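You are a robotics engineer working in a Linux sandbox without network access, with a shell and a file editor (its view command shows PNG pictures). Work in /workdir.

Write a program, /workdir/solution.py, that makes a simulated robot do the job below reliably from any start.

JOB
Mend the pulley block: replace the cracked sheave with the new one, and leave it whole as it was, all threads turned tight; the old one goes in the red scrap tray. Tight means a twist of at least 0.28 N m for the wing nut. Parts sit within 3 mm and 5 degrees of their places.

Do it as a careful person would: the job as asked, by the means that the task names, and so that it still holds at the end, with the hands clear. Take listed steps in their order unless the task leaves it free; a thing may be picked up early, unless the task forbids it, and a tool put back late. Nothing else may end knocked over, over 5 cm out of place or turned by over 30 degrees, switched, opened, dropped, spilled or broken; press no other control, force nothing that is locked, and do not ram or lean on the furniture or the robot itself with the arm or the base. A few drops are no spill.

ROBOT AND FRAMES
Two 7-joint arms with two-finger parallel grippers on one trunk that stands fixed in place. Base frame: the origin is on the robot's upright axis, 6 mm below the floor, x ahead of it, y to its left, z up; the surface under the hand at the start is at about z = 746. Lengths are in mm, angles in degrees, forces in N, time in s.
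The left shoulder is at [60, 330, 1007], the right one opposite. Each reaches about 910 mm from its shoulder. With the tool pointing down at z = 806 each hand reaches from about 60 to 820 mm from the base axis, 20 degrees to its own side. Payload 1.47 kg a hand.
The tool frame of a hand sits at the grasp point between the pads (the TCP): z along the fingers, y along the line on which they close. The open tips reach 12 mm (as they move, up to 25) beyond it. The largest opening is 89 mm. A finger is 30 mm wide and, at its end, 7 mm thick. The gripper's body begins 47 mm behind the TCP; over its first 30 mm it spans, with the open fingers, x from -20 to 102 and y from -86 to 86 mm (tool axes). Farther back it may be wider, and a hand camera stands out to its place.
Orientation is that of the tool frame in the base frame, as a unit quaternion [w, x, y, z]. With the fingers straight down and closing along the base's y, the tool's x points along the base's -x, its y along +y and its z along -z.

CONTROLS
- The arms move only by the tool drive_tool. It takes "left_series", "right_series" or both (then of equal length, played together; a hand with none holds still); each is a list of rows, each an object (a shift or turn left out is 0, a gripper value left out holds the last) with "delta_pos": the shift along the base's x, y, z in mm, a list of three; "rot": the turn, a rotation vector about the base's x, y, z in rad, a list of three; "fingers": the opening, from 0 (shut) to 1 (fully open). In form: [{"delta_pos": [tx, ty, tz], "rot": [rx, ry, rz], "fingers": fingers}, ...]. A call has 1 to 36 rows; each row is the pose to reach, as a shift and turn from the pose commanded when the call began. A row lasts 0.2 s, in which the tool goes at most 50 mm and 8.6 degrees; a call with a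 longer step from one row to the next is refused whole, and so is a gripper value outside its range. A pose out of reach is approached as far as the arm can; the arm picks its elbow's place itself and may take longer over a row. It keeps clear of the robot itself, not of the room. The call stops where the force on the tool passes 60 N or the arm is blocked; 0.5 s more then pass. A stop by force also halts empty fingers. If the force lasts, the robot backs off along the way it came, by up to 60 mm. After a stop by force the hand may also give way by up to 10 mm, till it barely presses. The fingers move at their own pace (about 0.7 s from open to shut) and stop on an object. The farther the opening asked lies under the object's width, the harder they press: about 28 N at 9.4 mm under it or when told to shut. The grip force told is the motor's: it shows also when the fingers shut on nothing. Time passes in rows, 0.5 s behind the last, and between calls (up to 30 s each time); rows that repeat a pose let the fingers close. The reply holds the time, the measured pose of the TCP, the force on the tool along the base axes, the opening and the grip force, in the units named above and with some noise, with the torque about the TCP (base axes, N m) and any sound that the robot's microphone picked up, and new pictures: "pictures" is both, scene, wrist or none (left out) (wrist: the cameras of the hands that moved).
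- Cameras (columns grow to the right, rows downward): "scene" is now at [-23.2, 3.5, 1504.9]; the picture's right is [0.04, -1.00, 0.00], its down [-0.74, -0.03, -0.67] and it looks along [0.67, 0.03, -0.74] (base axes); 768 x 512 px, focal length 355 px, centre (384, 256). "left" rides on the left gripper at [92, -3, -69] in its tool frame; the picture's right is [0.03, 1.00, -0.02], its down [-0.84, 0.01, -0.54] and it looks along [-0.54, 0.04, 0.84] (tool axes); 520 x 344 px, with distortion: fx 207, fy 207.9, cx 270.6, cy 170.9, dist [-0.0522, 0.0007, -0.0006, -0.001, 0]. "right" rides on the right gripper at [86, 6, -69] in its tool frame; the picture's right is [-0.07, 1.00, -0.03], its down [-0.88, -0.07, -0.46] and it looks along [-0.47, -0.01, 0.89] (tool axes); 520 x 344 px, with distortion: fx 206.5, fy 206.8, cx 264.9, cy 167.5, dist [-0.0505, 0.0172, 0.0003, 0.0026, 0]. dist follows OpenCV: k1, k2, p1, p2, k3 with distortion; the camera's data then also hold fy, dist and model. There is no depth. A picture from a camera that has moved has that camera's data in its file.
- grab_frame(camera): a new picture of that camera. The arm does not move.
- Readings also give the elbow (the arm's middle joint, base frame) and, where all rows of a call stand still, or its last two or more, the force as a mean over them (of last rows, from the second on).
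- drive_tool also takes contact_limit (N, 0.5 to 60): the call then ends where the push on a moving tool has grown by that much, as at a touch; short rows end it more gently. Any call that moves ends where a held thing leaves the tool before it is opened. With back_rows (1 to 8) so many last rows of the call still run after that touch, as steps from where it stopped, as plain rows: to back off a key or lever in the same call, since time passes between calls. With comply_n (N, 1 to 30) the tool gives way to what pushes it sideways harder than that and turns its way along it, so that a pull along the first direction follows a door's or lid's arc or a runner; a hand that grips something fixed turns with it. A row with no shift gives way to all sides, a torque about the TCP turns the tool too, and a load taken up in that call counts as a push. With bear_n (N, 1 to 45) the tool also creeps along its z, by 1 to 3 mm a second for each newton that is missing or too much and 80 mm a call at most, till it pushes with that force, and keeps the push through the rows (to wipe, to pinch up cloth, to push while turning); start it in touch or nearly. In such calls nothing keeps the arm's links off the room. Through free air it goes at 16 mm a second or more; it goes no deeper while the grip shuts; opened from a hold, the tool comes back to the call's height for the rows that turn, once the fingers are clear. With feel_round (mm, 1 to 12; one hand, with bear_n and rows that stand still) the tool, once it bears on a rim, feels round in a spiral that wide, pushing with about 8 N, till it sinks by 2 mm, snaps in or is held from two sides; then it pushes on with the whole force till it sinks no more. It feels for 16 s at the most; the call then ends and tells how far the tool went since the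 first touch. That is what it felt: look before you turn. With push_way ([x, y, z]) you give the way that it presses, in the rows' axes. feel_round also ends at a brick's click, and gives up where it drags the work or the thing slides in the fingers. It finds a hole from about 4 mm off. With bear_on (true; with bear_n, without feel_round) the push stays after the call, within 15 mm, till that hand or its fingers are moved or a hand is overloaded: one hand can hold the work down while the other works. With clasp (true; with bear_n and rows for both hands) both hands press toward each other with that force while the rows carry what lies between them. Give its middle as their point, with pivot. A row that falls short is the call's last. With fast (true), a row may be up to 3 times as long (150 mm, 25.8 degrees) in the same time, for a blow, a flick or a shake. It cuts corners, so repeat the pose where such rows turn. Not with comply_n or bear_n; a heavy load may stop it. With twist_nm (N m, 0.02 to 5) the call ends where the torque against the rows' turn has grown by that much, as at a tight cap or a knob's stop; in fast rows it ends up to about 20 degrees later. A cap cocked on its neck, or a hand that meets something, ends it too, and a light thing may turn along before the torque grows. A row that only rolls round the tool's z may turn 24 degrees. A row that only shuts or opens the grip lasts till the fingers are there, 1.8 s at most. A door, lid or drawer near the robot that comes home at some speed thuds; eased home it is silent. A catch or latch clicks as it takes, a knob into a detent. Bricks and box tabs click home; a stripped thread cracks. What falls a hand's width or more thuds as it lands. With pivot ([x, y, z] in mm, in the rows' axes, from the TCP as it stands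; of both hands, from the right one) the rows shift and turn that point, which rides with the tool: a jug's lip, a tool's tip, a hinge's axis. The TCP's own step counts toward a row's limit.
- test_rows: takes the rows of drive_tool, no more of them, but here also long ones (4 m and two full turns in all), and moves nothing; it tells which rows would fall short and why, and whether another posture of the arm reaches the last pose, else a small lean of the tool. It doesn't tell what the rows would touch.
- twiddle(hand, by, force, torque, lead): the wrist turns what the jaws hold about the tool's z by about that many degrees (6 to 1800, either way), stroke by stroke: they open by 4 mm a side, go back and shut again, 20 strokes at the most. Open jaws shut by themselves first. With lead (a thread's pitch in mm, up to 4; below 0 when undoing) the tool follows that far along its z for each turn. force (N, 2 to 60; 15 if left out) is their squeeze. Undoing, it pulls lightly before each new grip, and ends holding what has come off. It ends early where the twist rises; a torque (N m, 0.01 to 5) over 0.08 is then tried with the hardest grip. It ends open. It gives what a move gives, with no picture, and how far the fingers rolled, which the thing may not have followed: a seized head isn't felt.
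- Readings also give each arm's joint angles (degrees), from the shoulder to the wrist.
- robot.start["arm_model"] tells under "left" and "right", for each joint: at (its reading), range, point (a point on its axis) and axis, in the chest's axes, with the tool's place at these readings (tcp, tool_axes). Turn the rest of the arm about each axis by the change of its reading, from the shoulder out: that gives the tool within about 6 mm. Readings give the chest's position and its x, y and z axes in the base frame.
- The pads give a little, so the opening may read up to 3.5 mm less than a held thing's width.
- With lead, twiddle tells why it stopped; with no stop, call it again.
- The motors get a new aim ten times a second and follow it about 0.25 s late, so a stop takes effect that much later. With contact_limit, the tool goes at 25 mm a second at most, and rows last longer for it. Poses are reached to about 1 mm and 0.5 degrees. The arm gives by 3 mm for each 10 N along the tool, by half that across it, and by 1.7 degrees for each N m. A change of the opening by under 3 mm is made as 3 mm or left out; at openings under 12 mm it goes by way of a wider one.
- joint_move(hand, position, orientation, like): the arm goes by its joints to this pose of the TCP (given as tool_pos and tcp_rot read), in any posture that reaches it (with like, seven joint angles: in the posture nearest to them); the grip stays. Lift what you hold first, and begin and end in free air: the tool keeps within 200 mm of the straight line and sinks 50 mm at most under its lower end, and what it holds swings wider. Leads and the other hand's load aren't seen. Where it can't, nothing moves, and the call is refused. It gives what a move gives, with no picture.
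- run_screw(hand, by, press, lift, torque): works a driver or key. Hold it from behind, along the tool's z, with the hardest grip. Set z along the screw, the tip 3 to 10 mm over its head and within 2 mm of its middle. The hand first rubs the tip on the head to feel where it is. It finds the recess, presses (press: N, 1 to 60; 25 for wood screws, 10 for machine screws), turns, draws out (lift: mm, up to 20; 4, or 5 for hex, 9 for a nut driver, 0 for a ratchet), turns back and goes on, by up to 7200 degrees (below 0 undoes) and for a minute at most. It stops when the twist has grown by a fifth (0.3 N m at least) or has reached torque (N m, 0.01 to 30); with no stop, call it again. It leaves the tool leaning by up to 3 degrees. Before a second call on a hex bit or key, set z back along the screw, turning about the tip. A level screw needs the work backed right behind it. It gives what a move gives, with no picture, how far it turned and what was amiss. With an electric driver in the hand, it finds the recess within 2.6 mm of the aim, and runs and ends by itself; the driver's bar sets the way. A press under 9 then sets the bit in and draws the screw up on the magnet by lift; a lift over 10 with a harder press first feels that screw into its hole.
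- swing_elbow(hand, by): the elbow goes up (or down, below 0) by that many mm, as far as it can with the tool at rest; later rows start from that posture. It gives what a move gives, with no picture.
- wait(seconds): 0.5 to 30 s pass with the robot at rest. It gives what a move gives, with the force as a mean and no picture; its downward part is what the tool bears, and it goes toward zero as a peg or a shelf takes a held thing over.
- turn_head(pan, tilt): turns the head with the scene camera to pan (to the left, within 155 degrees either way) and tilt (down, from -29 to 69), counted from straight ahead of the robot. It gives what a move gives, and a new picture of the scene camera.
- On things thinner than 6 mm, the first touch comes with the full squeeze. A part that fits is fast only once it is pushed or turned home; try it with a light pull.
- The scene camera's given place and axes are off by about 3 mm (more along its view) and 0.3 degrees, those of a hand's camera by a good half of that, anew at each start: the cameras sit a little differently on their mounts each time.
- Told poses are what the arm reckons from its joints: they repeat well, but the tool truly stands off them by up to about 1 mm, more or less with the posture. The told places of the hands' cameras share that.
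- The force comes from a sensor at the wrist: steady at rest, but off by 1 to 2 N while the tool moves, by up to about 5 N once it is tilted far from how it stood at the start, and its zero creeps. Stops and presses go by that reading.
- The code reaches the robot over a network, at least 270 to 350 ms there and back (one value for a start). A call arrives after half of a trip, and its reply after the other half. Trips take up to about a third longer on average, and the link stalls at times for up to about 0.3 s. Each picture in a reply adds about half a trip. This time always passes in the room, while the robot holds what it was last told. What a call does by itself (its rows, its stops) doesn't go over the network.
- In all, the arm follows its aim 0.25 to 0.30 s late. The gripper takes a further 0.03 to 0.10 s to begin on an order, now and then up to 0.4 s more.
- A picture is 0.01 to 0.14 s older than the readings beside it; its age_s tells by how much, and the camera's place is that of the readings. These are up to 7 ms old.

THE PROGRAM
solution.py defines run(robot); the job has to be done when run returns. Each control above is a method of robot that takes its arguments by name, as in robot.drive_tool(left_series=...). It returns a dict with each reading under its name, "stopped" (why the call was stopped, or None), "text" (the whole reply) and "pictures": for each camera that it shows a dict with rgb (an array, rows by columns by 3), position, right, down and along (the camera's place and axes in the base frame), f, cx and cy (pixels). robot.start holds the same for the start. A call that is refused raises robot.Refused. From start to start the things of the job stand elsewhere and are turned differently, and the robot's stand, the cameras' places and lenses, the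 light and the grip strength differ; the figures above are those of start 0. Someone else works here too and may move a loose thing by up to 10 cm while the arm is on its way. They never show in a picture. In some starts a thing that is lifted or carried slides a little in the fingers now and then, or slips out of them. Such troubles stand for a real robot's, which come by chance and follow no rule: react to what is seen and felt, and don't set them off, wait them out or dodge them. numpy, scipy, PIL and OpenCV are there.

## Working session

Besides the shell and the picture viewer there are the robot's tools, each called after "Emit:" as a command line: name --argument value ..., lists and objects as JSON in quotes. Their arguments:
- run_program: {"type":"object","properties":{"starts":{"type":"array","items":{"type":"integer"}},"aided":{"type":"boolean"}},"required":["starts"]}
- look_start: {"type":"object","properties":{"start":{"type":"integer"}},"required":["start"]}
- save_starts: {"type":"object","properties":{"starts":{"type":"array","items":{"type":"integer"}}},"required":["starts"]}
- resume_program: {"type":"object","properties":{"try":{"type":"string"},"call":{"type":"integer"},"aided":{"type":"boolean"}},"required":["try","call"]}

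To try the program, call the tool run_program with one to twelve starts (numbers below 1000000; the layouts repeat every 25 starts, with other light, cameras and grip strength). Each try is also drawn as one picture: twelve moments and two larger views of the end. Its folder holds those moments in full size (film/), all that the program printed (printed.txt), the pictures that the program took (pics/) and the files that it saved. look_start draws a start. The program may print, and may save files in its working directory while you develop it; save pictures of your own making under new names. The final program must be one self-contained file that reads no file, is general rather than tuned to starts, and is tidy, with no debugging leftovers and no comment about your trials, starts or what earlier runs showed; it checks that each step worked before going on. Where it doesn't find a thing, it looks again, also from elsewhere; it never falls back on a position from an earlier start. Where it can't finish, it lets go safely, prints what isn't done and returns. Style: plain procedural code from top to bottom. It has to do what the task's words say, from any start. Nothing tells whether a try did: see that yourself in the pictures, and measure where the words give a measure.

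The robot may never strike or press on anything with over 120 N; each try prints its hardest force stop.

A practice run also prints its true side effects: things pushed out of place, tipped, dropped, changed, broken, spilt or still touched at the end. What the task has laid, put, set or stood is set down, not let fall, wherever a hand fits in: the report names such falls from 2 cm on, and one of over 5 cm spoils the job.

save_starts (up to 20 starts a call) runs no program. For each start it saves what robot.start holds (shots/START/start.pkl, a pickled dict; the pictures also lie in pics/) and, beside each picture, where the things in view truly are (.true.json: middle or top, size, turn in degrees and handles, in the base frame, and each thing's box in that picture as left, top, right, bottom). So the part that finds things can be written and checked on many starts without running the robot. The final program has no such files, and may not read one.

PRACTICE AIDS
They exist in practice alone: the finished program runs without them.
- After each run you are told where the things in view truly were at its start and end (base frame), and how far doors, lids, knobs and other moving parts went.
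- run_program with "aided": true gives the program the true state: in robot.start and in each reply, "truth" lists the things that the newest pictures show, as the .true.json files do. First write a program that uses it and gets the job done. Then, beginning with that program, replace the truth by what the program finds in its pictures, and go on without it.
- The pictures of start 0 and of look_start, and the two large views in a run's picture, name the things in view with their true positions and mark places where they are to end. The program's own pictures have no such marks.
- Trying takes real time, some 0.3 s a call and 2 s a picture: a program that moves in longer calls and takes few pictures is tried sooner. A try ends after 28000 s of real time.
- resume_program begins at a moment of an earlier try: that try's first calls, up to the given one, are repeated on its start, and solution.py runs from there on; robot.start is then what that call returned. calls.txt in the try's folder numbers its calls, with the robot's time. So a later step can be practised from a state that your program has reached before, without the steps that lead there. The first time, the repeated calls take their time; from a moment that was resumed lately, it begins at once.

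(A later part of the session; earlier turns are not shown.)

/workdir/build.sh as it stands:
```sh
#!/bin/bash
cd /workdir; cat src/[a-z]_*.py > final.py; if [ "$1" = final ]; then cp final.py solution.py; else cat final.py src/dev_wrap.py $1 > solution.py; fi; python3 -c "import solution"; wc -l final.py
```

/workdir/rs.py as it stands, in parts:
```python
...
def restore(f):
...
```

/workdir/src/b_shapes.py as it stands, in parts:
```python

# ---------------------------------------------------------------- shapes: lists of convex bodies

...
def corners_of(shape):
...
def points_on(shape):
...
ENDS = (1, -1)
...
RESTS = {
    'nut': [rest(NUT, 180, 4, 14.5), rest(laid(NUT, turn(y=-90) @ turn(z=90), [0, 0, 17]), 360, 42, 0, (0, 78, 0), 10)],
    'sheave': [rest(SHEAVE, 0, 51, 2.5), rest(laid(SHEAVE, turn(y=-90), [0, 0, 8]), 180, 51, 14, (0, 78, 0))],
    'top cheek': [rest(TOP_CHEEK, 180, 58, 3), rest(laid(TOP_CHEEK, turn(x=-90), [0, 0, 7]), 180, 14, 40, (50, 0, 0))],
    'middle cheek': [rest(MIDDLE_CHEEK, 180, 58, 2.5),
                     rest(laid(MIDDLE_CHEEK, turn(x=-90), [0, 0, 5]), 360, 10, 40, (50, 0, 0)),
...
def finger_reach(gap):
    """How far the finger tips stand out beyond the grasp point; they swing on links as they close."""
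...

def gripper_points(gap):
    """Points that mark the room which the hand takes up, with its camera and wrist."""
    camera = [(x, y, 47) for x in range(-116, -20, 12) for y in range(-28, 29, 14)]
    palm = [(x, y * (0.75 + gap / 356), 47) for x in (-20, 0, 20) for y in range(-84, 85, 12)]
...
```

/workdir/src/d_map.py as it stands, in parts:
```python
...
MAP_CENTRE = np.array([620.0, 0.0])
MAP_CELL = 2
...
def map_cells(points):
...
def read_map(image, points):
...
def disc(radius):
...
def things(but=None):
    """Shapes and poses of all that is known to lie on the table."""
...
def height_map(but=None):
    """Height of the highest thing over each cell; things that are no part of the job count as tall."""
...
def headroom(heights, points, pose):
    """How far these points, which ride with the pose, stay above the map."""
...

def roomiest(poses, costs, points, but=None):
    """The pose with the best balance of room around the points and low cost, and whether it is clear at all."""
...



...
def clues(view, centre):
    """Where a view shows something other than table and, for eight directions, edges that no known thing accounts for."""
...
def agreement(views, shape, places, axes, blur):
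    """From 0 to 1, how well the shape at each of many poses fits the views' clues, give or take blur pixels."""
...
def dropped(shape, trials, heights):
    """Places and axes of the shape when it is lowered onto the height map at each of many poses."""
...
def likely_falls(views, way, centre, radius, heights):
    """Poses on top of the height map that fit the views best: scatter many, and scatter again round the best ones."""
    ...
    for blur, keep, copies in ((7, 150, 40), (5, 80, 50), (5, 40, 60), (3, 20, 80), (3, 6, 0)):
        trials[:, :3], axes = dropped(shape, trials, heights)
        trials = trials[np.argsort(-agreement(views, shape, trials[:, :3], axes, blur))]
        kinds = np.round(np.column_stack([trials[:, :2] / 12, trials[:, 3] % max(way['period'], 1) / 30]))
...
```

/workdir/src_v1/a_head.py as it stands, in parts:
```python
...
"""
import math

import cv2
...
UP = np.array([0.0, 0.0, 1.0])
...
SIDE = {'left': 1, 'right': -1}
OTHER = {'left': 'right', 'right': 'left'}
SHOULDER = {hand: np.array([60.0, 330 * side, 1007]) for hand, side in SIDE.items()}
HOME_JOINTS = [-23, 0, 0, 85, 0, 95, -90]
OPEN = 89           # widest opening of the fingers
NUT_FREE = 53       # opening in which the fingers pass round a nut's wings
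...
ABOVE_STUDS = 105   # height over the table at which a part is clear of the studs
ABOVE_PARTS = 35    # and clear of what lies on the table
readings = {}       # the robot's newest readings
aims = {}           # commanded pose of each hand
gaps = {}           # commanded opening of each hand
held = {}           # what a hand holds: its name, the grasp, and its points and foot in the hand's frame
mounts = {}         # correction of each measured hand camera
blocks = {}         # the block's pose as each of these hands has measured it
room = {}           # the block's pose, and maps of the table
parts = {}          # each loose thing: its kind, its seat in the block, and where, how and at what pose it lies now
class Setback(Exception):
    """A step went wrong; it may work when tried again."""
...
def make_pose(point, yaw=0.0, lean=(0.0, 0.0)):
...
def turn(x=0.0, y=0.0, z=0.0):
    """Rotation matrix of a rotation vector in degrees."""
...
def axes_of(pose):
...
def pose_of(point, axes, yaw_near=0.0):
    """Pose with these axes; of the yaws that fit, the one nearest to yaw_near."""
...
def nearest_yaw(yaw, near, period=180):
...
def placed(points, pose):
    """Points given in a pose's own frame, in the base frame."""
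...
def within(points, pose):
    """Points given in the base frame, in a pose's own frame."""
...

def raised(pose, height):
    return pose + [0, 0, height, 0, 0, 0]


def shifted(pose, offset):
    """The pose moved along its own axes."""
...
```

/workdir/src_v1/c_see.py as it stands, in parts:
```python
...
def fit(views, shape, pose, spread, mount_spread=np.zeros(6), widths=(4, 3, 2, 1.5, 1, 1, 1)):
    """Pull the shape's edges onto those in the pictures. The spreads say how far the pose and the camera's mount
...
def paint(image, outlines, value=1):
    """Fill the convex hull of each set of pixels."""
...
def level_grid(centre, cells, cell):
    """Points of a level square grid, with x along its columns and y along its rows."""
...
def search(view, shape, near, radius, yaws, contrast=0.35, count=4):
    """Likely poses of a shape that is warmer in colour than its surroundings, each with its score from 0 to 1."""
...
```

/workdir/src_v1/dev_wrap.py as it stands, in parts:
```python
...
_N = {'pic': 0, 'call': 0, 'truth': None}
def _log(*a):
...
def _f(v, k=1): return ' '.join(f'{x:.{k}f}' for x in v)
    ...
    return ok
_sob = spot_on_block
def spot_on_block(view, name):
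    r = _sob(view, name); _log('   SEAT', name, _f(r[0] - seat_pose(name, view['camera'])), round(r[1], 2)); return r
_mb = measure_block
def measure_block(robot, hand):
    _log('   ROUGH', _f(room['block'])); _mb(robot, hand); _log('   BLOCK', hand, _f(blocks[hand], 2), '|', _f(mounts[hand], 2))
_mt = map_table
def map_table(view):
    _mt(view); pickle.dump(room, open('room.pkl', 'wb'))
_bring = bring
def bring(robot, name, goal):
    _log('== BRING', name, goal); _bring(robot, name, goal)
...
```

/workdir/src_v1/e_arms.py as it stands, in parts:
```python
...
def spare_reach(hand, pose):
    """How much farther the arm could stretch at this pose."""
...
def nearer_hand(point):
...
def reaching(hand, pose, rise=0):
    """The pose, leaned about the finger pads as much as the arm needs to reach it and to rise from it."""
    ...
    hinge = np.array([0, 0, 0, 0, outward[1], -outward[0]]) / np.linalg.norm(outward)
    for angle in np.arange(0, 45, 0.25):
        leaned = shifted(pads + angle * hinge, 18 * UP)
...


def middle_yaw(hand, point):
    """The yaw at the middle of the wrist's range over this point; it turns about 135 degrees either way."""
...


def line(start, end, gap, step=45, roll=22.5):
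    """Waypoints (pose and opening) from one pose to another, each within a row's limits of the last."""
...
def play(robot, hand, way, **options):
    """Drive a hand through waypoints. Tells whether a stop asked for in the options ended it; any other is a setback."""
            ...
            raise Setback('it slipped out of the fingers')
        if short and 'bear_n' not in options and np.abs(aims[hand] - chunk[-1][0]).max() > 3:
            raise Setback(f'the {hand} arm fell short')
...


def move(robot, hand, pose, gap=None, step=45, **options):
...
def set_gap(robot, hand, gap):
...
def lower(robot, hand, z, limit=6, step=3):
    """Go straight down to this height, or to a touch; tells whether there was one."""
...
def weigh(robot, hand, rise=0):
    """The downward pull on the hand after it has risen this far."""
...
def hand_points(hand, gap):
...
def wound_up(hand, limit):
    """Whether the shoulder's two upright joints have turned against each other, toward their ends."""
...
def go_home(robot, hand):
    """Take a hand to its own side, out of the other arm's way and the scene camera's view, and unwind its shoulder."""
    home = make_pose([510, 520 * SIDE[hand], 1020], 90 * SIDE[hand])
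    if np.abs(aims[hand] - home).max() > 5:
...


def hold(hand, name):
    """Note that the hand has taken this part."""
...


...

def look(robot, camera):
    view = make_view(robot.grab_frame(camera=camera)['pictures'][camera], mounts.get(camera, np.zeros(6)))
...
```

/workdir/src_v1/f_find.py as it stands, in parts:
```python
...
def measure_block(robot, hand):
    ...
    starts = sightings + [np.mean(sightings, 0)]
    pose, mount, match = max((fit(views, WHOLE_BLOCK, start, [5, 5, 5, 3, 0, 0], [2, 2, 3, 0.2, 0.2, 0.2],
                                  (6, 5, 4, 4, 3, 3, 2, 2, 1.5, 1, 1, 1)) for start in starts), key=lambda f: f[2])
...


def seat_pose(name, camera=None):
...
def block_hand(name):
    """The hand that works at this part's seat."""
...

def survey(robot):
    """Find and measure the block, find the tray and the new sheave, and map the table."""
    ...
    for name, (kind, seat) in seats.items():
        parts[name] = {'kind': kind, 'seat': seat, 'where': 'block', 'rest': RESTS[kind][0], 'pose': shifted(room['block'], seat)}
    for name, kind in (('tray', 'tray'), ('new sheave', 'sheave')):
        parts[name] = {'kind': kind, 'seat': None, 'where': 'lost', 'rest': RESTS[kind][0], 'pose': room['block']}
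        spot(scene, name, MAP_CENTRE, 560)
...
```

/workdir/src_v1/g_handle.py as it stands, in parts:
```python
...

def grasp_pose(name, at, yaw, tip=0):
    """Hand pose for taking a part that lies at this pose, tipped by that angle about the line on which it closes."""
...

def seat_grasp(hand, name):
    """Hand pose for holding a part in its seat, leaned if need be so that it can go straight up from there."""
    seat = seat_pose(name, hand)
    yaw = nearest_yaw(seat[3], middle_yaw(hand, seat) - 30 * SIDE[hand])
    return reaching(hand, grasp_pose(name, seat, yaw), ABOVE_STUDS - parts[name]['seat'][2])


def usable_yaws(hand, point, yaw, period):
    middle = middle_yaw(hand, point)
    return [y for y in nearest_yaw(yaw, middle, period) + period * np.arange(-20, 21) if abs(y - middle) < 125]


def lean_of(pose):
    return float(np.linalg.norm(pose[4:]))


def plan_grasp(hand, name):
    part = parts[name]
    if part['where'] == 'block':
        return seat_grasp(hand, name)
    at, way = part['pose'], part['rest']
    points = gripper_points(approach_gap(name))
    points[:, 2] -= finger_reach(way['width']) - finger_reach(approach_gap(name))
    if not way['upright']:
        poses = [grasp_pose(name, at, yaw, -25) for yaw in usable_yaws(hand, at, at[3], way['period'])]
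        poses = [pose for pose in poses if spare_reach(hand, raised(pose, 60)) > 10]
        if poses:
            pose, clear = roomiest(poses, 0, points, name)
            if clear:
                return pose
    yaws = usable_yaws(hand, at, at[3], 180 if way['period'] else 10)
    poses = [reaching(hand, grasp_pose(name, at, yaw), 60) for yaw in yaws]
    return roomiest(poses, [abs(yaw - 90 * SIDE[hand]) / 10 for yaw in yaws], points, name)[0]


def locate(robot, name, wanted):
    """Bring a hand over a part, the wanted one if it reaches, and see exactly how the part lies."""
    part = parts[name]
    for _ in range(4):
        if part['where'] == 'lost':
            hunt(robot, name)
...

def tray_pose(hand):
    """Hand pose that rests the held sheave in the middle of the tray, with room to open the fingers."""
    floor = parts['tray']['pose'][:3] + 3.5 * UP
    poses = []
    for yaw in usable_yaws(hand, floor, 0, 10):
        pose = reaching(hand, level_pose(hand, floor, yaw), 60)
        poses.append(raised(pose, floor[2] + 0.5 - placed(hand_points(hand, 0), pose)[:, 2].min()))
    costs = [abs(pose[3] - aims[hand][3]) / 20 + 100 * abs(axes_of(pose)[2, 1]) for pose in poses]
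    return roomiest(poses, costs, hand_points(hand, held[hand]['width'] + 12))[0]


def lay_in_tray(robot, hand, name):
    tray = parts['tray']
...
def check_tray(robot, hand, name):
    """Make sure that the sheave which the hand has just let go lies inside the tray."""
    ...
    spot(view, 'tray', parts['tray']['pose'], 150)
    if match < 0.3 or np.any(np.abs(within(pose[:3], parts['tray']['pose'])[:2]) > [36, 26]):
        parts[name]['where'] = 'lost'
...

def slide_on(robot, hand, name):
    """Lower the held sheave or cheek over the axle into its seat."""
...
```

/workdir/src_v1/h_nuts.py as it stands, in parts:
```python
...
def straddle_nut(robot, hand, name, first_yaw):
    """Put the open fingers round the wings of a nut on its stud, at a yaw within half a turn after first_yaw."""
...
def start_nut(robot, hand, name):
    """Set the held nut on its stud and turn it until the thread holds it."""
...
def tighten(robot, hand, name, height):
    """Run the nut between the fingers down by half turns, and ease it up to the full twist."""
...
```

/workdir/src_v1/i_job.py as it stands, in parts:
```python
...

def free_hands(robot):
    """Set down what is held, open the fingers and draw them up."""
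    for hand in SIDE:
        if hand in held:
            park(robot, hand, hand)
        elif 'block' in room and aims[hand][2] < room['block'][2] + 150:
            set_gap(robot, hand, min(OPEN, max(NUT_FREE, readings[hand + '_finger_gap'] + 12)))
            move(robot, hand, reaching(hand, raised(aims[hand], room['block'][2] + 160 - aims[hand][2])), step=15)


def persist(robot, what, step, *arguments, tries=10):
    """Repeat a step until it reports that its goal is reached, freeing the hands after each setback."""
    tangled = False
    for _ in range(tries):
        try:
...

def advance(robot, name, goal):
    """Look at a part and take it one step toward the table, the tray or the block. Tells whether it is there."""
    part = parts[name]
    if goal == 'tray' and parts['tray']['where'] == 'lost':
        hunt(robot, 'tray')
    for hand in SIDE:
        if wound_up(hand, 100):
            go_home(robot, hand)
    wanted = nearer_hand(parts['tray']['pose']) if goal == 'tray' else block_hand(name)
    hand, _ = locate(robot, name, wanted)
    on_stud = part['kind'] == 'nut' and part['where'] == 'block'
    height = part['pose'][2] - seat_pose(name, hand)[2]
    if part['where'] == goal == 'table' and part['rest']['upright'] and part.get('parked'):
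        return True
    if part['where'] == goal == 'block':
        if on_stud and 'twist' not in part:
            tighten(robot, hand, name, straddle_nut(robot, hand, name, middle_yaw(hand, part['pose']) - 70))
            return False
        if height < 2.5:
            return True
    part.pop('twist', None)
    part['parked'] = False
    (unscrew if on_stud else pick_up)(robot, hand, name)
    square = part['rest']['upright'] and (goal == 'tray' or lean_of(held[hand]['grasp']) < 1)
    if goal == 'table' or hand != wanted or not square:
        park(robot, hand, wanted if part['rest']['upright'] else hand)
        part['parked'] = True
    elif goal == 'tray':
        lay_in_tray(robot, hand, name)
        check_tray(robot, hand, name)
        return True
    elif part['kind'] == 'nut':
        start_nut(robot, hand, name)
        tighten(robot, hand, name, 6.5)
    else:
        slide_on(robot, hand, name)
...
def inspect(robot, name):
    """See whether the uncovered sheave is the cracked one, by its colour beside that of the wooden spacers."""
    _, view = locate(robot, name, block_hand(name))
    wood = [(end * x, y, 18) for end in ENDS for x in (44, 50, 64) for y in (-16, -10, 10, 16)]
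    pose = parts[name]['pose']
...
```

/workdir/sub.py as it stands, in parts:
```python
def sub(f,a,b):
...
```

View /workdir/mine/fall1.png

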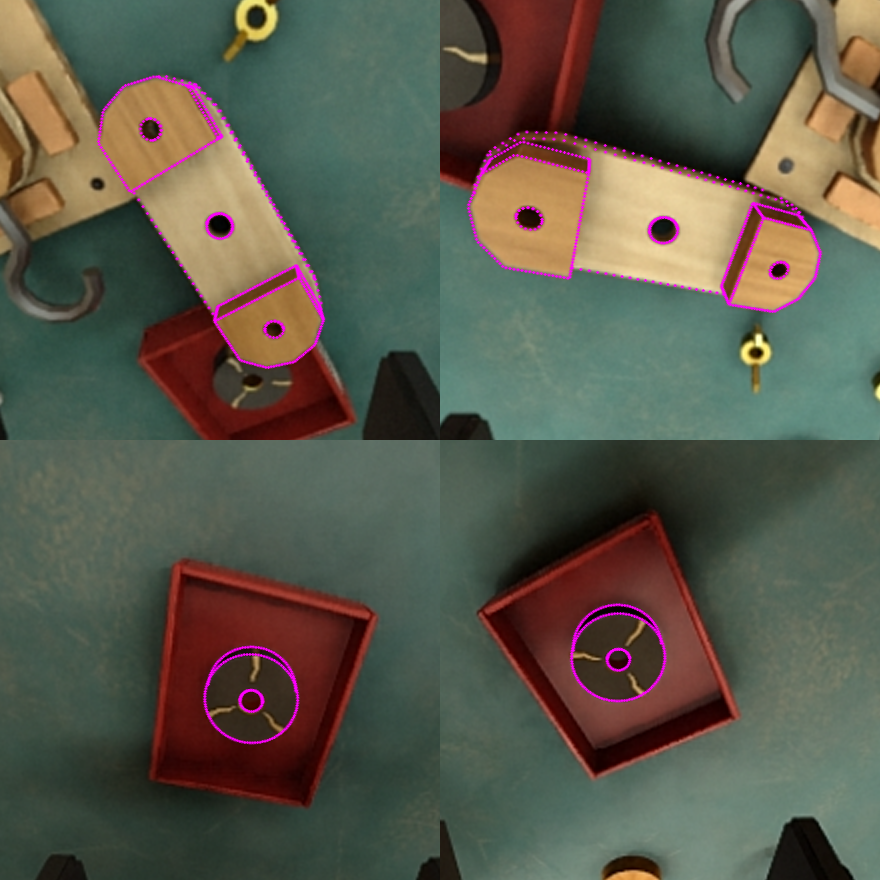

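```bash
cd /workdir && python3 - <<'E'
from sub import sub
def between(f,a,b,new):
    f='src/'+f; s=open(f).read(); i=s.index(a); j=s.index(b,i) if b else len(s); open(f,'w').write(s[:i]+new+s[j:])
open('sub.py','a').write('''def between(f,a,b,new):
    f='/workdir/src/'+f; s=open(f).read(); i=s.index(a); j=s.index(b,i) if b else len(s); open(f,'w').write(s[:i]+new+s[j:])
''')
sub('d_map.py',"""        trials[:, :3], axes = dropped(shape, trials, heights)
""","""        trials = trials[np.linalg.norm(trials[:, 4:], axis=1) < 55]
        trials[:, :3], axes = dropped(shape, trials, heights)
""")
between('d_map.py','def roomiest','# ------','''def widened_maps(but=None):
    """The height map with ever wider margins round all things."""
    heights = height_map(but)
    return [cv2.dilate(heights, disc(margin)) for margin in (2, 6, 12, 20)]


def crowding(maps, points, pose):
    """A cost for how close these points come to other things."""
    overlaps = np.array([max(0.0, -headroom(heights, points, pose)) for heights in maps])
    return (overlaps > 0) @ [400, 90, 40, 20] + 10 * overlaps[0]


''')
# ---- arms
between('e_arms.py',"    for angle in np.arange(0, 45, 0.25):",'def middle_yaw','''    angle = 0.0
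    while angle < 45 and (spare := spare_reach(hand, raised(pose, rise))) < 3:
        angle += min(3.5 - spare, 25) / 5
        pose = shifted(pads + angle * hinge, 18 * UP)
    return pose


''')
sub('e_arms.py',"""        if short and 'bear_n'""","""        if 'left the tool' in stop and not options:
            return play(robot, hand, line(aims[hand], *way[-1]))
        if short and 'bear_n'""")
sub('e_arms.py','[510, 520 * SIDE[hand], 1020]','[570, 540 * SIDE[hand], 1020]')
sub('a_head.py','[-23, 0, 0, 85, 0, 95, -90]','[-22, 13, 0, 92, 0, 75, -112]')
between('e_arms.py','def hold(','def look(','''def hold(hand, name, tare):
    """Note that the hand has taken this part; tare is the downward pull that it felt without it."""
    part, grasp = parts[name], aims[hand]
    held[hand] = {'name': name, 'tare': tare, 'width': readings[hand + '_finger_gap'],
                  'grasp': pose_of(within(grasp[:3], part['pose']), axes_of(part['pose']).T @ axes_of(grasp)),
                  'points': within(placed(points_on(part['rest']['shape']), part['pose']), grasp),
                  'foot': within(part['pose'][:3], grasp)}
    part['where'] = 'hand'


def release(hand, where):
    """Note that the hand's part has left it here."""
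    load = held.pop(hand)
    x, y, z = placed(load['foot'], aims[hand])
    z = z if where in ('block', 'tray') else room['block'][2]
    parts[load['name']].update(where=where, pose=make_pose([x, y, z], aims[hand][3] - load['grasp'][3]))


''')
sub('a_head.py',"""def raised(""","""def lean_of(pose):
    return float(np.linalg.norm(pose[4:]))


def raised(""")
sub('a_head.py',"what a hand holds: its name, the grasp, and its points and foot in the hand's frame","what a hand holds: its name, the hand's pose on it, and its points in the hand's frame")
# ---- finding
between('f_find.py','def spot_on_block','def survey','''def spot_on_block(views, name):
    """The part's pose at some height on its stud or on the axle, and how well the views agree."""
    part, seat = parts[name], seat_pose(name, views[0]['camera'])
    if part['kind'] == 'nut':
        guesses = [seat + [0, 0, height, yaw, 0, 0] for height in (0, 4, 8) for yaw in range(-90, 90, 15)]
        spread = [0.5, 0.5, 2, 10, 0, 0]
    else:
        guesses, spread = [raised(seat, height) for height in range(0, 100 - part['seat'][2], 4)], [1, 1, 1, 0, 0, 0]
    fits = [fit(views, RESTS[part['kind']][0]['shape'], guess, spread, widths=(2, 1.5, 1, 1))[::2] for guess in guesses]
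    return max(fits, key=lambda f: f[1])


def is_twin(name, pose):
    """Whether another part of the same kind is known to lie at this pose."""
    return any(other != name and part['kind'] == parts[name]['kind'] and part['where'] not in ('hand', 'lost')
               and np.linalg.norm((part['pose'] - pose)[:3]) < 14 for other, part in parts.items())


def spot(view, name, near, radius):
    """Look for a part in its seat or flat on the table, and note where and how it lies. Tells whether it was seen."""
    part = parts[name]
    view = dict(view, hiders=view['hiders'] + things(name))
    table = blocks.get(view['camera'], room['block'])[2]
    if part['where'] == 'block':
        part['pose'], match = spot_on_block([view], name)
        return match > 0.38
    found = []
    for way in RESTS[part['kind']]:
        yaws = np.arange(0, max(way['period'], 1), 10)
        for guess, score in search(view, way['shape'], make_pose([*near[:2], table]), radius, yaws, way['contrast']):
            pose, _, match = fit([view], way['shape'], guess, way['spread'])
            if match > 0.38 and match * score > 0.2 and not is_twin(name, pose):
                found.append((match * score - np.linalg.norm(pose[:2] - near[:2]) / 2000, way, pose))
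    if found:
        _, way, pose = max(found, key=lambda f: f[0])
        part.update(where='table', rest=way, pose=pose)
    return bool(found)


def spot_fallen(views, name, near, radius):
    """Look for a part that may lie askew or on other things, in several views. Tells whether it was seen."""
    part, hand, heights = parts[name], views[0]['camera'], height_map(name)
    centre = np.append(near[:2], blocks.get(hand, room['block'])[2])
    views = [dict(view, hiders=view['hiders'] + things(name)) for view in views]
    views = [dict(view, **clues(view, centre)) for view in views]
    upright = RESTS[part['kind']][0]
    guesses = [(way, guess) for way in RESTS[part['kind']] for guess in likely_falls(views, way, centre, radius, heights)]
    if part['seat'] is not None:
        guesses.append((upright, spot_on_block(views, name)[0]))
    found = []
    for way, guess in guesses:
        pose, _, match = fit(views, way['shape'], guess, [3, 3, 3, 6, 6, 6], MOUNT_SPREAD * (0.2 if hand in mounts else 1))
        merit = match * agreement(views, way['shape'], pose[None, :3], axes_of(pose)[None], 3)[0]
        if match > 0.4 and merit > 0.12 and lean_of(pose) < 58 and not is_twin(name, pose):
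            found.append((merit * (1 - lean_of(pose) / 500), way, pose))
    if not found:
        return False
    _, way, pose = max(found, key=lambda f: f[0])
    rise = placed(corners_of(way['shape']), pose)[:, 2].max() - corners_of(way['shape'])[:, 2].max() - centre[2]
    if part['seat'] is not None and way is upright and np.all(np.abs(pose - seat_pose(name, hand))[[0, 1, 4, 5]] < [3, 3, 9, 9]):
        where = 'block'
    elif part['kind'] == 'sheave' and in_tray(pose) and rise < 9:
        where = 'tray'
    else:
        where = 'table' if rise < 2.5 or name == 'tray' else 'askew'
    part.update(where=where, rest=way, pose=pose)
    return True


def in_tray(pose):
    return bool(np.all(np.abs(within(pose[:3], parts['tray']['pose'])[:2]) < [36, 26]))


def look_round(robot, name, point, radius):
    """Look for a part from three sides of a point on the table."""
    hand = max(SIDE, key=lambda hand: min(spare_reach(hand, make_pose([*point[:2], 800])), 0) + 20 * (hand in mounts)
               - np.linalg.norm(aims[hand][:2] - point[:2]) / 100)
    go_home(robot, OTHER[hand])
    middle, views = middle_yaw(hand, point), []
    for roll in np.array([-110, 0, 110]) * (1 if aims[hand][3] < middle else -1):
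        travel(robot, hand, make_pose([*point[:2], room['block'][2] + 165], middle + roll), OPEN)
        views.append(look(robot, hand))
    return spot_fallen(views, name, point, radius) or any(spot(view, name, point, 2 * radius) for view in views)


def hunt(robot, name):
    """Find a lost part: round its last place, then with the scene camera, then all round the block."""
    part = parts[name]
    if look_round(robot, name, part['pose'], 110):
        return
    for hand in SIDE:
        go_home(robot, hand)
    last, places = part['pose'], list(placed([(0, -130, 0), (-120, 0, 0), (120, 0, 0), (0, 50, 0)], room['block']))
    if spot(look(robot, 'scene'), name, MAP_CENTRE, 560):
        places.insert(0, part['pose'])
        part.update(where='lost', pose=last)
    if not any(look_round(robot, name, point, 130) for point in places):
        raise Setback('it was not found')


''')
sub('f_find.py',"[5, 5, 5, 3, 0, 0], [2, 2, 3, 0.2, 0.2, 0.2],","[5, 5, 5, 3, 0, 0], MOUNT_SPREAD,")
sub('a_head.py',"OPEN = 89 ","MOUNT_SPREAD = np.array([2, 2, 3, 0.2, 0.2, 0.2])\nOPEN = 89 ")
# ---- handling
between('g_handle.py','def grasp_pose','def tray_pose','''def seat_grasp(hand, name):
    """Hand pose for holding a part in its seat, leaned if need be so that it can go straight up from there."""
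    seat, way = seat_pose(name, hand), RESTS[parts[name]['kind']][0]
    yaw = nearest_yaw(seat[3], middle_yaw(hand, seat) - 30 * SIDE[hand])
    pose = make_pose(seat[:3] + (way['tips'] + finger_reach(way['width'])) * UP, yaw)
    return reaching(hand, pose, ABOVE_STUDS - parts[name]['seat'][2])


def is_square(way, grasp):
    """Whether a grasp, given in the part's frame, holds it just as it must be held over its seat."""
    crooked = abs(nearest_yaw(grasp[3], 0)) if way['period'] else 0
    return (way['righting'] is None and lean_of(grasp) < 1.5 and crooked < 3
            and np.linalg.norm(grasp[:3] - (way['tips'] + finger_reach(way['width'])) * UP) < 2.5)


def rights(way, grasp):
    """Whether a fallen part can be stood up from this grasp."""
    return (way['righting'] is not None and abs(nearest_yaw(grasp[3], 0, way['period'])) < 25
            and lean_of(pose_of(UP, turn(*way['righting']) @ axes_of(grasp))) < 60)


def grasp_options(hand, part):
    """Poses of the point between the finger tips from which a part might be taken, each with a cost for being awkward."""
    at, way = part['pose'], part['rest']
    middle, usual_tip = middle_yaw(hand, at), -25 if way['righting'] and way['righting'][1] else 0
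    for spin in range(0, 360, 90 if way['period'] else 10):
        for along in (0, -32, 32) if 'cheek' in part['kind'] else (0,):
            for follow in (0, 0.5, 1) if lean_of(at) > 4 else (0,):
                for tip in (0, -12, 12, -25, 25, -40, 40):
                    frame = make_pose(placed([along, 0, way['tips'] + 5], at), at[3] + spin, follow * at[4:])
                    pose = pose_of(placed(-5 * UP, frame), axes_of(frame) @ turn(y=tip), middle)
                    across = axes_of(at).T @ axes_of(pose)[:, 1]
                    skew = math.hypot(across[0] * bool(way['period']), across[2])
                    if abs(pose[3] - middle) < 125 and lean_of(pose) < 50:
                        cost = 150 * skew + 2 * abs(tip - usual_tip) + abs(along) + abs(pose[3] - 90 * SIDE[hand]) / 4
                        yield shifted(pose, [-0.3 * tip, 0, 0]), cost


def plan_grasp(hand, name):
    """The best hand pose for taking a part, and the opening with which to go there."""
    part = parts[name]
    at, way = part['pose'], part['rest']
    if part['where'] == 'block':
        height = at[2] - seat_pose(name, hand)[2]
        return raised(seat_grasp(hand, name), height * (height > 2.5)), way['width'] + 18
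    maps, outline, plans = widened_maps(name), placed(points_on(way['shape']), at), []
    for tips, cost in grasp_options(hand, part):
        points = within(outline, tips)
        width = np.ptp(points[(np.abs(points[:, 0]) < 16) & (points[:, 2] > 0), 1], initial=0) if False else np.ptp(np.append(points[(np.abs(points[:, 0]) < 16) & (points[:, 2] > 0), 1], 0))
        if width > 70:
            continue
        nominal = shifted(tips, finger_reach(width) * UP)
        leaned = reaching(hand, nominal, 60)
        for slack, sink in ((22, 0), (10, 0), (10, 6)) if part['where'] != 'table' else ((22, 0), (12, 0)):
            gap = round(width + slack)
            fingers = gripper_points(gap) - (finger_reach(width) - finger_reach(gap)) * UP
            pose = raised(leaned, max(-sink, 1.2 - headroom(maps[0], fingers, leaned)))
            points = within(outline, pose) + finger_reach(width) * UP
            bite = min(points[(np.abs(points[:, 0]) < 15) & (side * points[:, 1] > 0.4 * width), 2].max(initial=-9) for side in ENDS)
            grasp = pose_of(within(pose[:3], at), axes_of(at).T @ axes_of(pose))
            tried = sum(np.abs(pose - other).max() < 15 for other in part['failed'])
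            plans.append((cost + crowding(maps, fingers, pose) + 40 * max(0, 6 - bite) + 3 * lean_of(leaned - nominal) + 150 * tried
                          - 3 * slack - 120 * (is_square(way, grasp) or rights(way, grasp)), pose, gap))
    return min(plans, key=lambda plan: plan[0])[1:]


def locate(robot, name, wanted):
    """Bring a hand over a part, the wanted one if it reaches, and see exactly how the part lies."""
    part = parts[name]
    for _ in range(4):
        fallen = part['where'] in ('lost', 'askew')
        if fallen:
            hunt(robot, name)
        before = dict(part)
        if part['where'] == 'block':
            hand = block_hand(name)
        else:
            hand = wanted if spare_reach(wanted, make_pose(part['pose'][:3] + 100 * UP)) > 5 else nearer_hand(part['pose'])
        go_home(robot, OTHER[hand])
        if part['where'] in ('askew', 'tray'):
            return hand
        rise = max(room['block'][2] + ABOVE_STUDS - part['pose'][2], 35) if part['where'] == 'block' else 50
        grasp = plan_grasp(hand, name)[0]
        travel(robot, hand, make_pose([*part['pose'][:2], grasp[2] + rise], grasp[3]), OPEN)
        if not spot(look(robot, hand), name, part['pose'], 130):
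            part.update(before, where='askew' if fallen and before['where'] == 'table' else 'lost')
        if part['where'] == 'askew' or (part['where'] == before['where'] and part['rest'] is before['rest']
                                        and np.linalg.norm(part['pose'][:2] - before['pose'][:2]) < 12):
            return hand
    raise Setback('it could not be seen clearly')


def lift(robot, hand, rise):
    """Raise the held part; if something else comes up with it, put both back."""
    start, tare = aims[hand], held[hand]['tare']
    if weigh(robot, hand, 8) - tare > 2.6 or weigh(robot, hand, max(rise - 8, 4)) - tare > 2.6:
        lower(robot, hand, start[2], limit=10)
        release(hand, 'lost')
        raise Setback('it is caught on something')


def pick_up(robot, hand, name):
    """Take a part that has just been seen, and lift it clear."""
    part = parts[name]
    grasp, gap = plan_grasp(hand, name)
    rise = room['block'][2] + ABOVE_STUDS - part['pose'][2] if part['where'] == 'block' else ABOVE_PARTS
    part['failed'].append(grasp)
    travel(robot, hand, shifted(grasp, max(rise, 50) * UP), gap)
    tare = -readings[hand + '_force'][2]
    if move(robot, hand, grasp, step=5, contact_limit=6):
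        if aims[hand][2] > grasp[2] + 3.5:
            raise Setback('the fingers met something on the way down')
        move(robot, hand, raised(aims[hand], 1))
    set_gap(robot, hand, 0)
    if not 2.5 < readings[hand + '_finger_gap'] < gap - 4:
        raise Setback('the fingers did not close on it')
    hold(hand, name, tare)
    lift(robot, hand, rise)
    part['failed'].clear()


def level_pose(hand, point, yaw, righting=(0, 0, 0)):
    """Hand pose with this yaw that rests the held part level on a point, or turned from that by righting."""
    load = held[hand]
    pose = make_pose([0, 0, 0], yaw, [0, 0])
    axes = turn(*righting) @ axes_of(load['grasp'])
    pose = pose_of(np.zeros(3), turn(z=yaw - pose_of(point, axes)[3]) @ axes, yaw)
    points = placed(load['points'], pose)
    pose[:3] = point - np.append((points.min(0) + points.max(0))[:2] / 2, placed(hand_points(hand, 0), pose)[:, 2].min())
    return pose


def free_spot(hand, wanted, righting):
    """Hand pose for setting the held part down on bare table, near the block and where the wanted hand reaches it.
    A hand that has to lean does so sideways, where the wrist moves most freely."""
    load, table = held[hand], room['block'][2]
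    upright = parts[load['name']]['rest']['righting'] is None
    heights = height_map()
    taken = ((heights > table + 1) | (room['bare'] == 0)).astype(np.uint8)
    clearance = cv2.distanceTransform(1 - taken, cv2.DIST_L2, 5) * MAP_CELL
    heights, points = cv2.dilate(heights, disc(22)), hand_points(hand, OPEN)
    heights[heights < table + 1] = 0
    sideways, forward = np.abs(level_pose(hand, UP, 0, righting)[4:])
    options = []
    for point in level_grid([520, 0, table], 26, 20).reshape(-1, 3):
        if point[0] < 380 or read_map(clearance, point) < 45 or spare_reach(wanted, make_pose(point + 100 * UP)) < 20:
            continue
        middle = middle_yaw(hand, point)
        if upright and max(sideways, forward) < 20:
            yaw = np.clip(aims[hand][3], middle - 110, middle + 110)
        else:
            yaw = middle + SIDE[hand] * (22 if sideways > max(forward, 25) else -80)
        pose = level_pose(hand, point, yaw, righting)
        if not 15 < spare_reach(hand, raised(pose, 60)) < 320 or headroom(heights, points, pose) < 0:
            continue
        outline = placed(load['points'], pose)[:, :2]
        route = np.linspace(0, room['block'][:2] - point[:2], 16)
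        length, covered = np.linalg.norm(route[-1]), read_map(taken, outline + route[:, None]).max(1).mean()
        margin = read_map(clearance, outline).min()
        options.append((length * (1 + 2 * covered) + 15 * max(0, (60 if upright else 110) - margin), pose))
    if not options:
        raise Setback('there is no free place on the table')
    return min(options, key=lambda option: option[0])[1]


def set_down(robot, hand, pose, where):
    """Lower the held part from above this pose until it rests, and let it go."""
    if not lower(robot, hand, pose[2] - 14, limit=5):
        raise Setback('it met no surface')
    if aims[hand][2] > pose[2] + 10 + 10 * held[hand].get('misses', 0):
        held[hand]['misses'] = held[hand].get('misses', 0) + 1
        paint(room['bare'], [map_cells(placed(held[hand]['points'], pose))], 0)
        raise Setback('it came down on something else')
    gap = max(held[hand]['width'] + 12, 50 * (lean_of(pose) > 35))
    release(hand, where)
    set_gap(robot, hand, gap)
    move(robot, hand, reaching(hand, shifted(aims[hand], 45 * UP)), step=15)


def park(robot, hand, wanted):
    """Set the held part down on the table; one that had fallen over is stood up, or turned so that it can be next time."""
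    part = parts[held[hand]['name']]
    righted = rights(part['rest'], held[hand]['grasp'])
    pose = free_spot(hand, wanted, part['rest']['righting'] if righted else (0, 0, 0))
    travel(robot, hand, raised(pose, ABOVE_PARTS))
    set_down(robot, hand, pose, 'table')
    if righted:
        part['rest'] = RESTS[part['kind']][0]


''')
sub('g_handle.py',"""        width = np.ptp(points[(np.abs(points[:, 0]) < 16) & (points[:, 2] > 0), 1], initial=0) if False else np.ptp(np.append(points[(np.abs(points[:, 0]) < 16) & (points[:, 2] > 0), 1], 0))
""","""        width = 2 * np.abs(points[(np.abs(points[:, 0]) < 16) & (points[:, 2] > 0), 1]).max(initial=0)
""")
sub('g_handle.py',"""    pose = make_pose([0, 0, 0], yaw, [0, 0])
""","")
between('g_handle.py','def tray_pose','def lay_in_tray','''def tray_pose(hand):
    """Hand pose that rests the held sheave in the middle of the tray, with room to open the fingers."""
    floor, maps, options = parts['tray']['pose'][:3] + 3.5 * UP, widened_maps(), []
    for yaw in middle_yaw(hand, floor) + np.arange(-120, 121, 10):
        pose = reaching(hand, level_pose(hand, floor, yaw), 60)
        pose = raised(pose, floor[2] + 0.5 - placed(hand_points(hand, 0), pose)[:, 2].min())
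        cost = abs(yaw - aims[hand][3]) / 20 + 100 * abs(axes_of(pose)[2, 1])
        options.append((cost + crowding(maps, hand_points(hand, held[hand]['width'] + 12), pose), pose))
    return min(options, key=lambda option: option[0])[1]


''')
between('g_handle.py',"    if match < 0.3 or np.any",'def slide_on','''    parts[name].update(where='tray' if match > 0.4 and in_tray(pose) else 'lost', pose=pose)


''')
sub('b_shapes.py','def gripper_points','@functools.lru_cache(None)\ndef gripper_points')
sub('a_head.py','import math\n','import functools\nimport math\n')
sub('h_nuts.py','hold(hand, name)','hold(hand, name, tare)')
sub('f_find.py',"""        parts[name] = {'kind': kind, 'seat': seat, 'where': 'block', 'rest': RESTS[kind][0], 'pose': shifted(room['block'], seat)}
""","""        parts[name] = {'kind': kind, 'seat': seat, 'where': 'block', 'rest': RESTS[kind][0], 'pose': shifted(room['block'], seat), 'failed': []}
""")
sub('f_find.py',"'pose': room['block']}","'pose': room['block'], 'failed': []}")
between('i_job.py','def free_hands','def persist','''def free_hands(robot):
    """Set down what is held, open the fingers and draw them up."""
    for hand in SIDE:
        if hand in held:
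            if headroom(widened_maps()[1], held[hand]['points'], aims[hand]) < 4:
                lift(robot, hand, room['block'][2] + ABOVE_STUDS - placed(held[hand]['foot'], aims[hand])[2])
            park(robot, hand, hand)
        elif 'block' in room and aims[hand][2] < room['block'][2] + 150:
            set_gap(robot, hand, min(OPEN, max(NUT_FREE, readings[hand + '_finger_gap'] + 12)))
            move(robot, hand, reaching(hand, raised(aims[hand], room['block'][2] + 160 - aims[hand][2])), step=15)
    return True


''')
between('i_job.py','def advance','def bring','''def advance(robot, name, goal):
    """Look at a part and take it one step toward the table, the tray or the block. Tells whether it is there."""
    part = parts[name]
    for hand in SIDE:
        if wound_up(hand, 100):
            go_home(robot, hand)
    if goal == 'tray' and parts['tray']['where'] == 'lost':
        hunt(robot, 'tray')
    wanted = nearer_hand(parts['tray']['pose']) if goal == 'tray' else block_hand(name)
    hand = locate(robot, name, wanted)
    on_stud = part['kind'] == 'nut' and part['where'] == 'block'
    height = part['pose'][2] - seat_pose(name, hand)[2]
    if part['where'] == goal and (goal != 'block' or height < 2.5 and ('twist' in part or not on_stud)):
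        return True
    part.pop('twist', None)
    if on_stud and goal == 'block' and height < 5 and not part.pop('jammed', False):
        part['jammed'] = True
        tighten(robot, hand, name, straddle_nut(robot, hand, name, middle_yaw(hand, part['pose']) - 70))
        return False
    (unscrew if on_stud else pick_up)(robot, hand, name)
    load, way = held[hand], part['rest']
    if hand == wanted and goal == 'tray' and way['righting'] is None and lean_of(load['grasp']) < 15:
        lay_in_tray(robot, hand, name)
        check_tray(robot, hand, name)
    elif hand != wanted or goal != 'block' or not is_square(way, load['grasp']) or abs(load['width'] - way['width']) > 3:
        park(robot, hand, wanted)
    elif part['kind'] == 'nut':
        start_nut(robot, hand, name)
        tighten(robot, hand, name, 7)
    else:
        slide_on(robot, hand, name)
    return False


''')
sub('i_job.py',"    _, view = locate(robot, name, block_hand(name))\n","    view = look(robot, locate(robot, name, block_hand(name)))\n")
sub('i_job.py',"tries=10","tries=14")
# dev wrapper
between('dev_wrap.py','_sob = spot_on_block','_mb = ','''_sob = spot_on_block
def spot_on_block(views, name):
    r = _sob(views, name); _log('   SEAT', name, _f(r[0] - seat_pose(name, views[0]['camera'])), round(r[1], 2)); return r
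_sf = spot_fallen
def spot_fallen(views, name, near, radius):
    t = time.process_time(); ok = _sf(views, name, near, radius); p = parts[name]
    T = [x for x in _N['truth'] or [] if 'centre' in x and x['name'].split()[-1] == name.split()[-1]]
    x = min(T, key=lambda x: np.linalg.norm(np.array([*x['centre'][:2], x['foot_top_z'][0]]) - p['pose'][:3])) if T else None
    _log('   FALLEN', name, ok, p['where'], [w is p['rest'] for w in RESTS[p['kind']]].index(True), f"[{_f(p['pose'])}]", f'{time.process_time() - t:.1f}s', x and (x['name'], x['centre'], x['yaw'], x['tilt']))
    return ok
''')
open('src/dev_drop.py','w').write('''

# ---- development: let parts go in mid-air to practise the recovery
_D = {'rng': None, 'todo': None}
_travel = travel
def travel(robot, hand, goal, gap=None):
    if hand in held and _D['todo']:
        ways = []; keep = globals()['play']; globals()['play'] = lambda r, h, way, **k: ways.append(way)
        _travel(robot, hand, goal, gap); globals()['play'] = keep
        way = [(aims[hand], 0)] + ways[0]; fine = []
        for i in range(len(way) - 1):
            for u in np.arange(1, 11) / 10:
                p = way[i][0] + u * (way[i + 1][0] - way[i][0]); q = within(placed(held[hand]['points'], p), room['block'])
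                near = np.any((np.abs(q[:, 0]) < 112) & (np.abs(q[:, 1]) < 57))
                fine.append((i, p, np.linalg.norm((way[i + 1][0] - way[i][0])[:2]) * (1 if near else _FAR)))
        w = np.array([f[2] for f in fine])
        if w.sum() > 100:
            i, p, _ = fine[_D['rng'].choice(len(fine), p=w / w.sum())]; _D['todo'] = False
            _log('DROP', held[hand]['name'], _f(within(placed(held[hand]['foot'], p), room['block'])))
            play(robot, hand, way[1:i + 1] + [(p, 0)]); g = held[hand]['width']; release(hand, 'lost'); set_gap(robot, hand, g + 10)
            raise Setback('DROP')
    _travel(robot, hand, goal, gap)
_bring2 = bring
def bring(robot, name, goal):
    if _D['rng'] is None: _D['rng'] = np.random.default_rng(int(abs(room['block'][0]) * 1e4) + _SEED)
    _D['todo'] = _D['rng'].random() < _P; _bring2(robot, name, goal)
_print = print
def print(*a):
    (_log if 'DROP' in a[0] else _print)(*a)
_P, _FAR, _SEED = 0.6, 0.1, 0
''')
E
./build.sh src/dev_drop.py; cat > /tmp/t3.py <<'E'
exec(open('/workdir/rs.py').read())
for run,ps,name in (('012_start13',(189,191),'middle cheek'),('011_start0',(164,166),'lower sheave')):
    L=[restore(f'runs/{run}/p{p}.pkl') for p in ps]
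    for p in parts.values(): p['failed']=[]
    t=time.time(); print(spot_fallen([v for d,v in L],name,parts[name]['pose'],110),parts[name]['where'],parts[name]['pose'],time.time()-t)
    t=time.time(); g,gap=plan_grasp('left',name); print(g,gap,time.time()-t)
    for n in parts:
        if parts[n]['where']=='table' and n!='tray':
            t=time.time(); h=nearer_hand(parts[n]['pose']); print(n,parts[n]['pose'],*plan_grasp(h,n),time.time()-t)
    aims['left']=g; readings['left_finger_gap']=58; hold('left',name,0); t=time.time(); print(held['left']['grasp'],free_spot('left','left',(0,0,0)),time.time()-t)
E
python3 /tmp/t3.py
```

```text
1344 final.py
True askew [601.24 200.58 761.04 104.57  13.15   1.91] 8.305919647216797
[602.02 195.19 784.1  104.57  13.15   1.91] 80 0.14641880989074707
hook-end nut [580.31  20.25 743.09 230.87   0.     0.  ] [580.31  20.25 782.15  50.87   0.     0.  ] 26 0.1005852222442627
tail-end nut [559.84 119.02 743.09 222.38   0.     0.  ] [559.84 119.02 782.15  42.38   0.     0.  ] 26 0.052086591720581055
upper sheave [480.63  20.38 743.09   0.     0.     0.  ] [480.63  20.38 767.83  90.     0.     0.  ] 74 0.2052478790283203
top cheek [ 521.09 -180.43  743.09  -83.43    0.      0.  ] [ 521.09 -180.43  767.29  -83.43    0.      0.  ] 80 0.08257651329040527
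[-0.   0.  23.7 -0.   0.   0. ] [480.   260.   766.84 104.57   0.     0.  ] 0.18471527099609375
True tray [667.52 398.14 749.79  29.67   1.81   1.66] 5.233999967575073
[667.74 397.9  774.51 139.67   0.     0.  ] 62 0.29648923873901367
hook-end nut [520.78  20.23 745.48 225.86   0.     0.  ] [520.78  20.23 784.54  45.86   0.     0.  ] 26 0.05509543418884277
tail-end nut [519.46 119.85 745.32 -41.98   0.     0.  ] [519.46 119.85 784.38 138.02   0.     0.  ] 26 0.054694175720214844
middle cheek [399.86  60.12 745.48 -87.6    0.     0.  ] [399.86  60.12 769.18  92.4    0.     0.  ] 80 0.06180977821350098
upper sheave [560.11 220.38 745.48   0.     0.     0.  ] [560.11 220.38 770.23  90.     0.     0.  ] 74 0.19730830192565918
top cheek [ 480.46 -140.91  745.48  -87.81    0.      0.  ] [ 480.46 -140.91  769.68  -87.81    0.      0.  ] 80 0.060343265533447266
new sheave [ 571.25 -279.64  745.48    0.      0.      0.  ] [ 571.25 -279.64  770.23  -90.      0.      0.  ] 74 0.19446182250976562
[ -0.16   0.72  24.71 110.    -2.4   -0.55] [459.5  240.54 770.24 139.67  -1.81  -1.66] 0.14325833320617676
```

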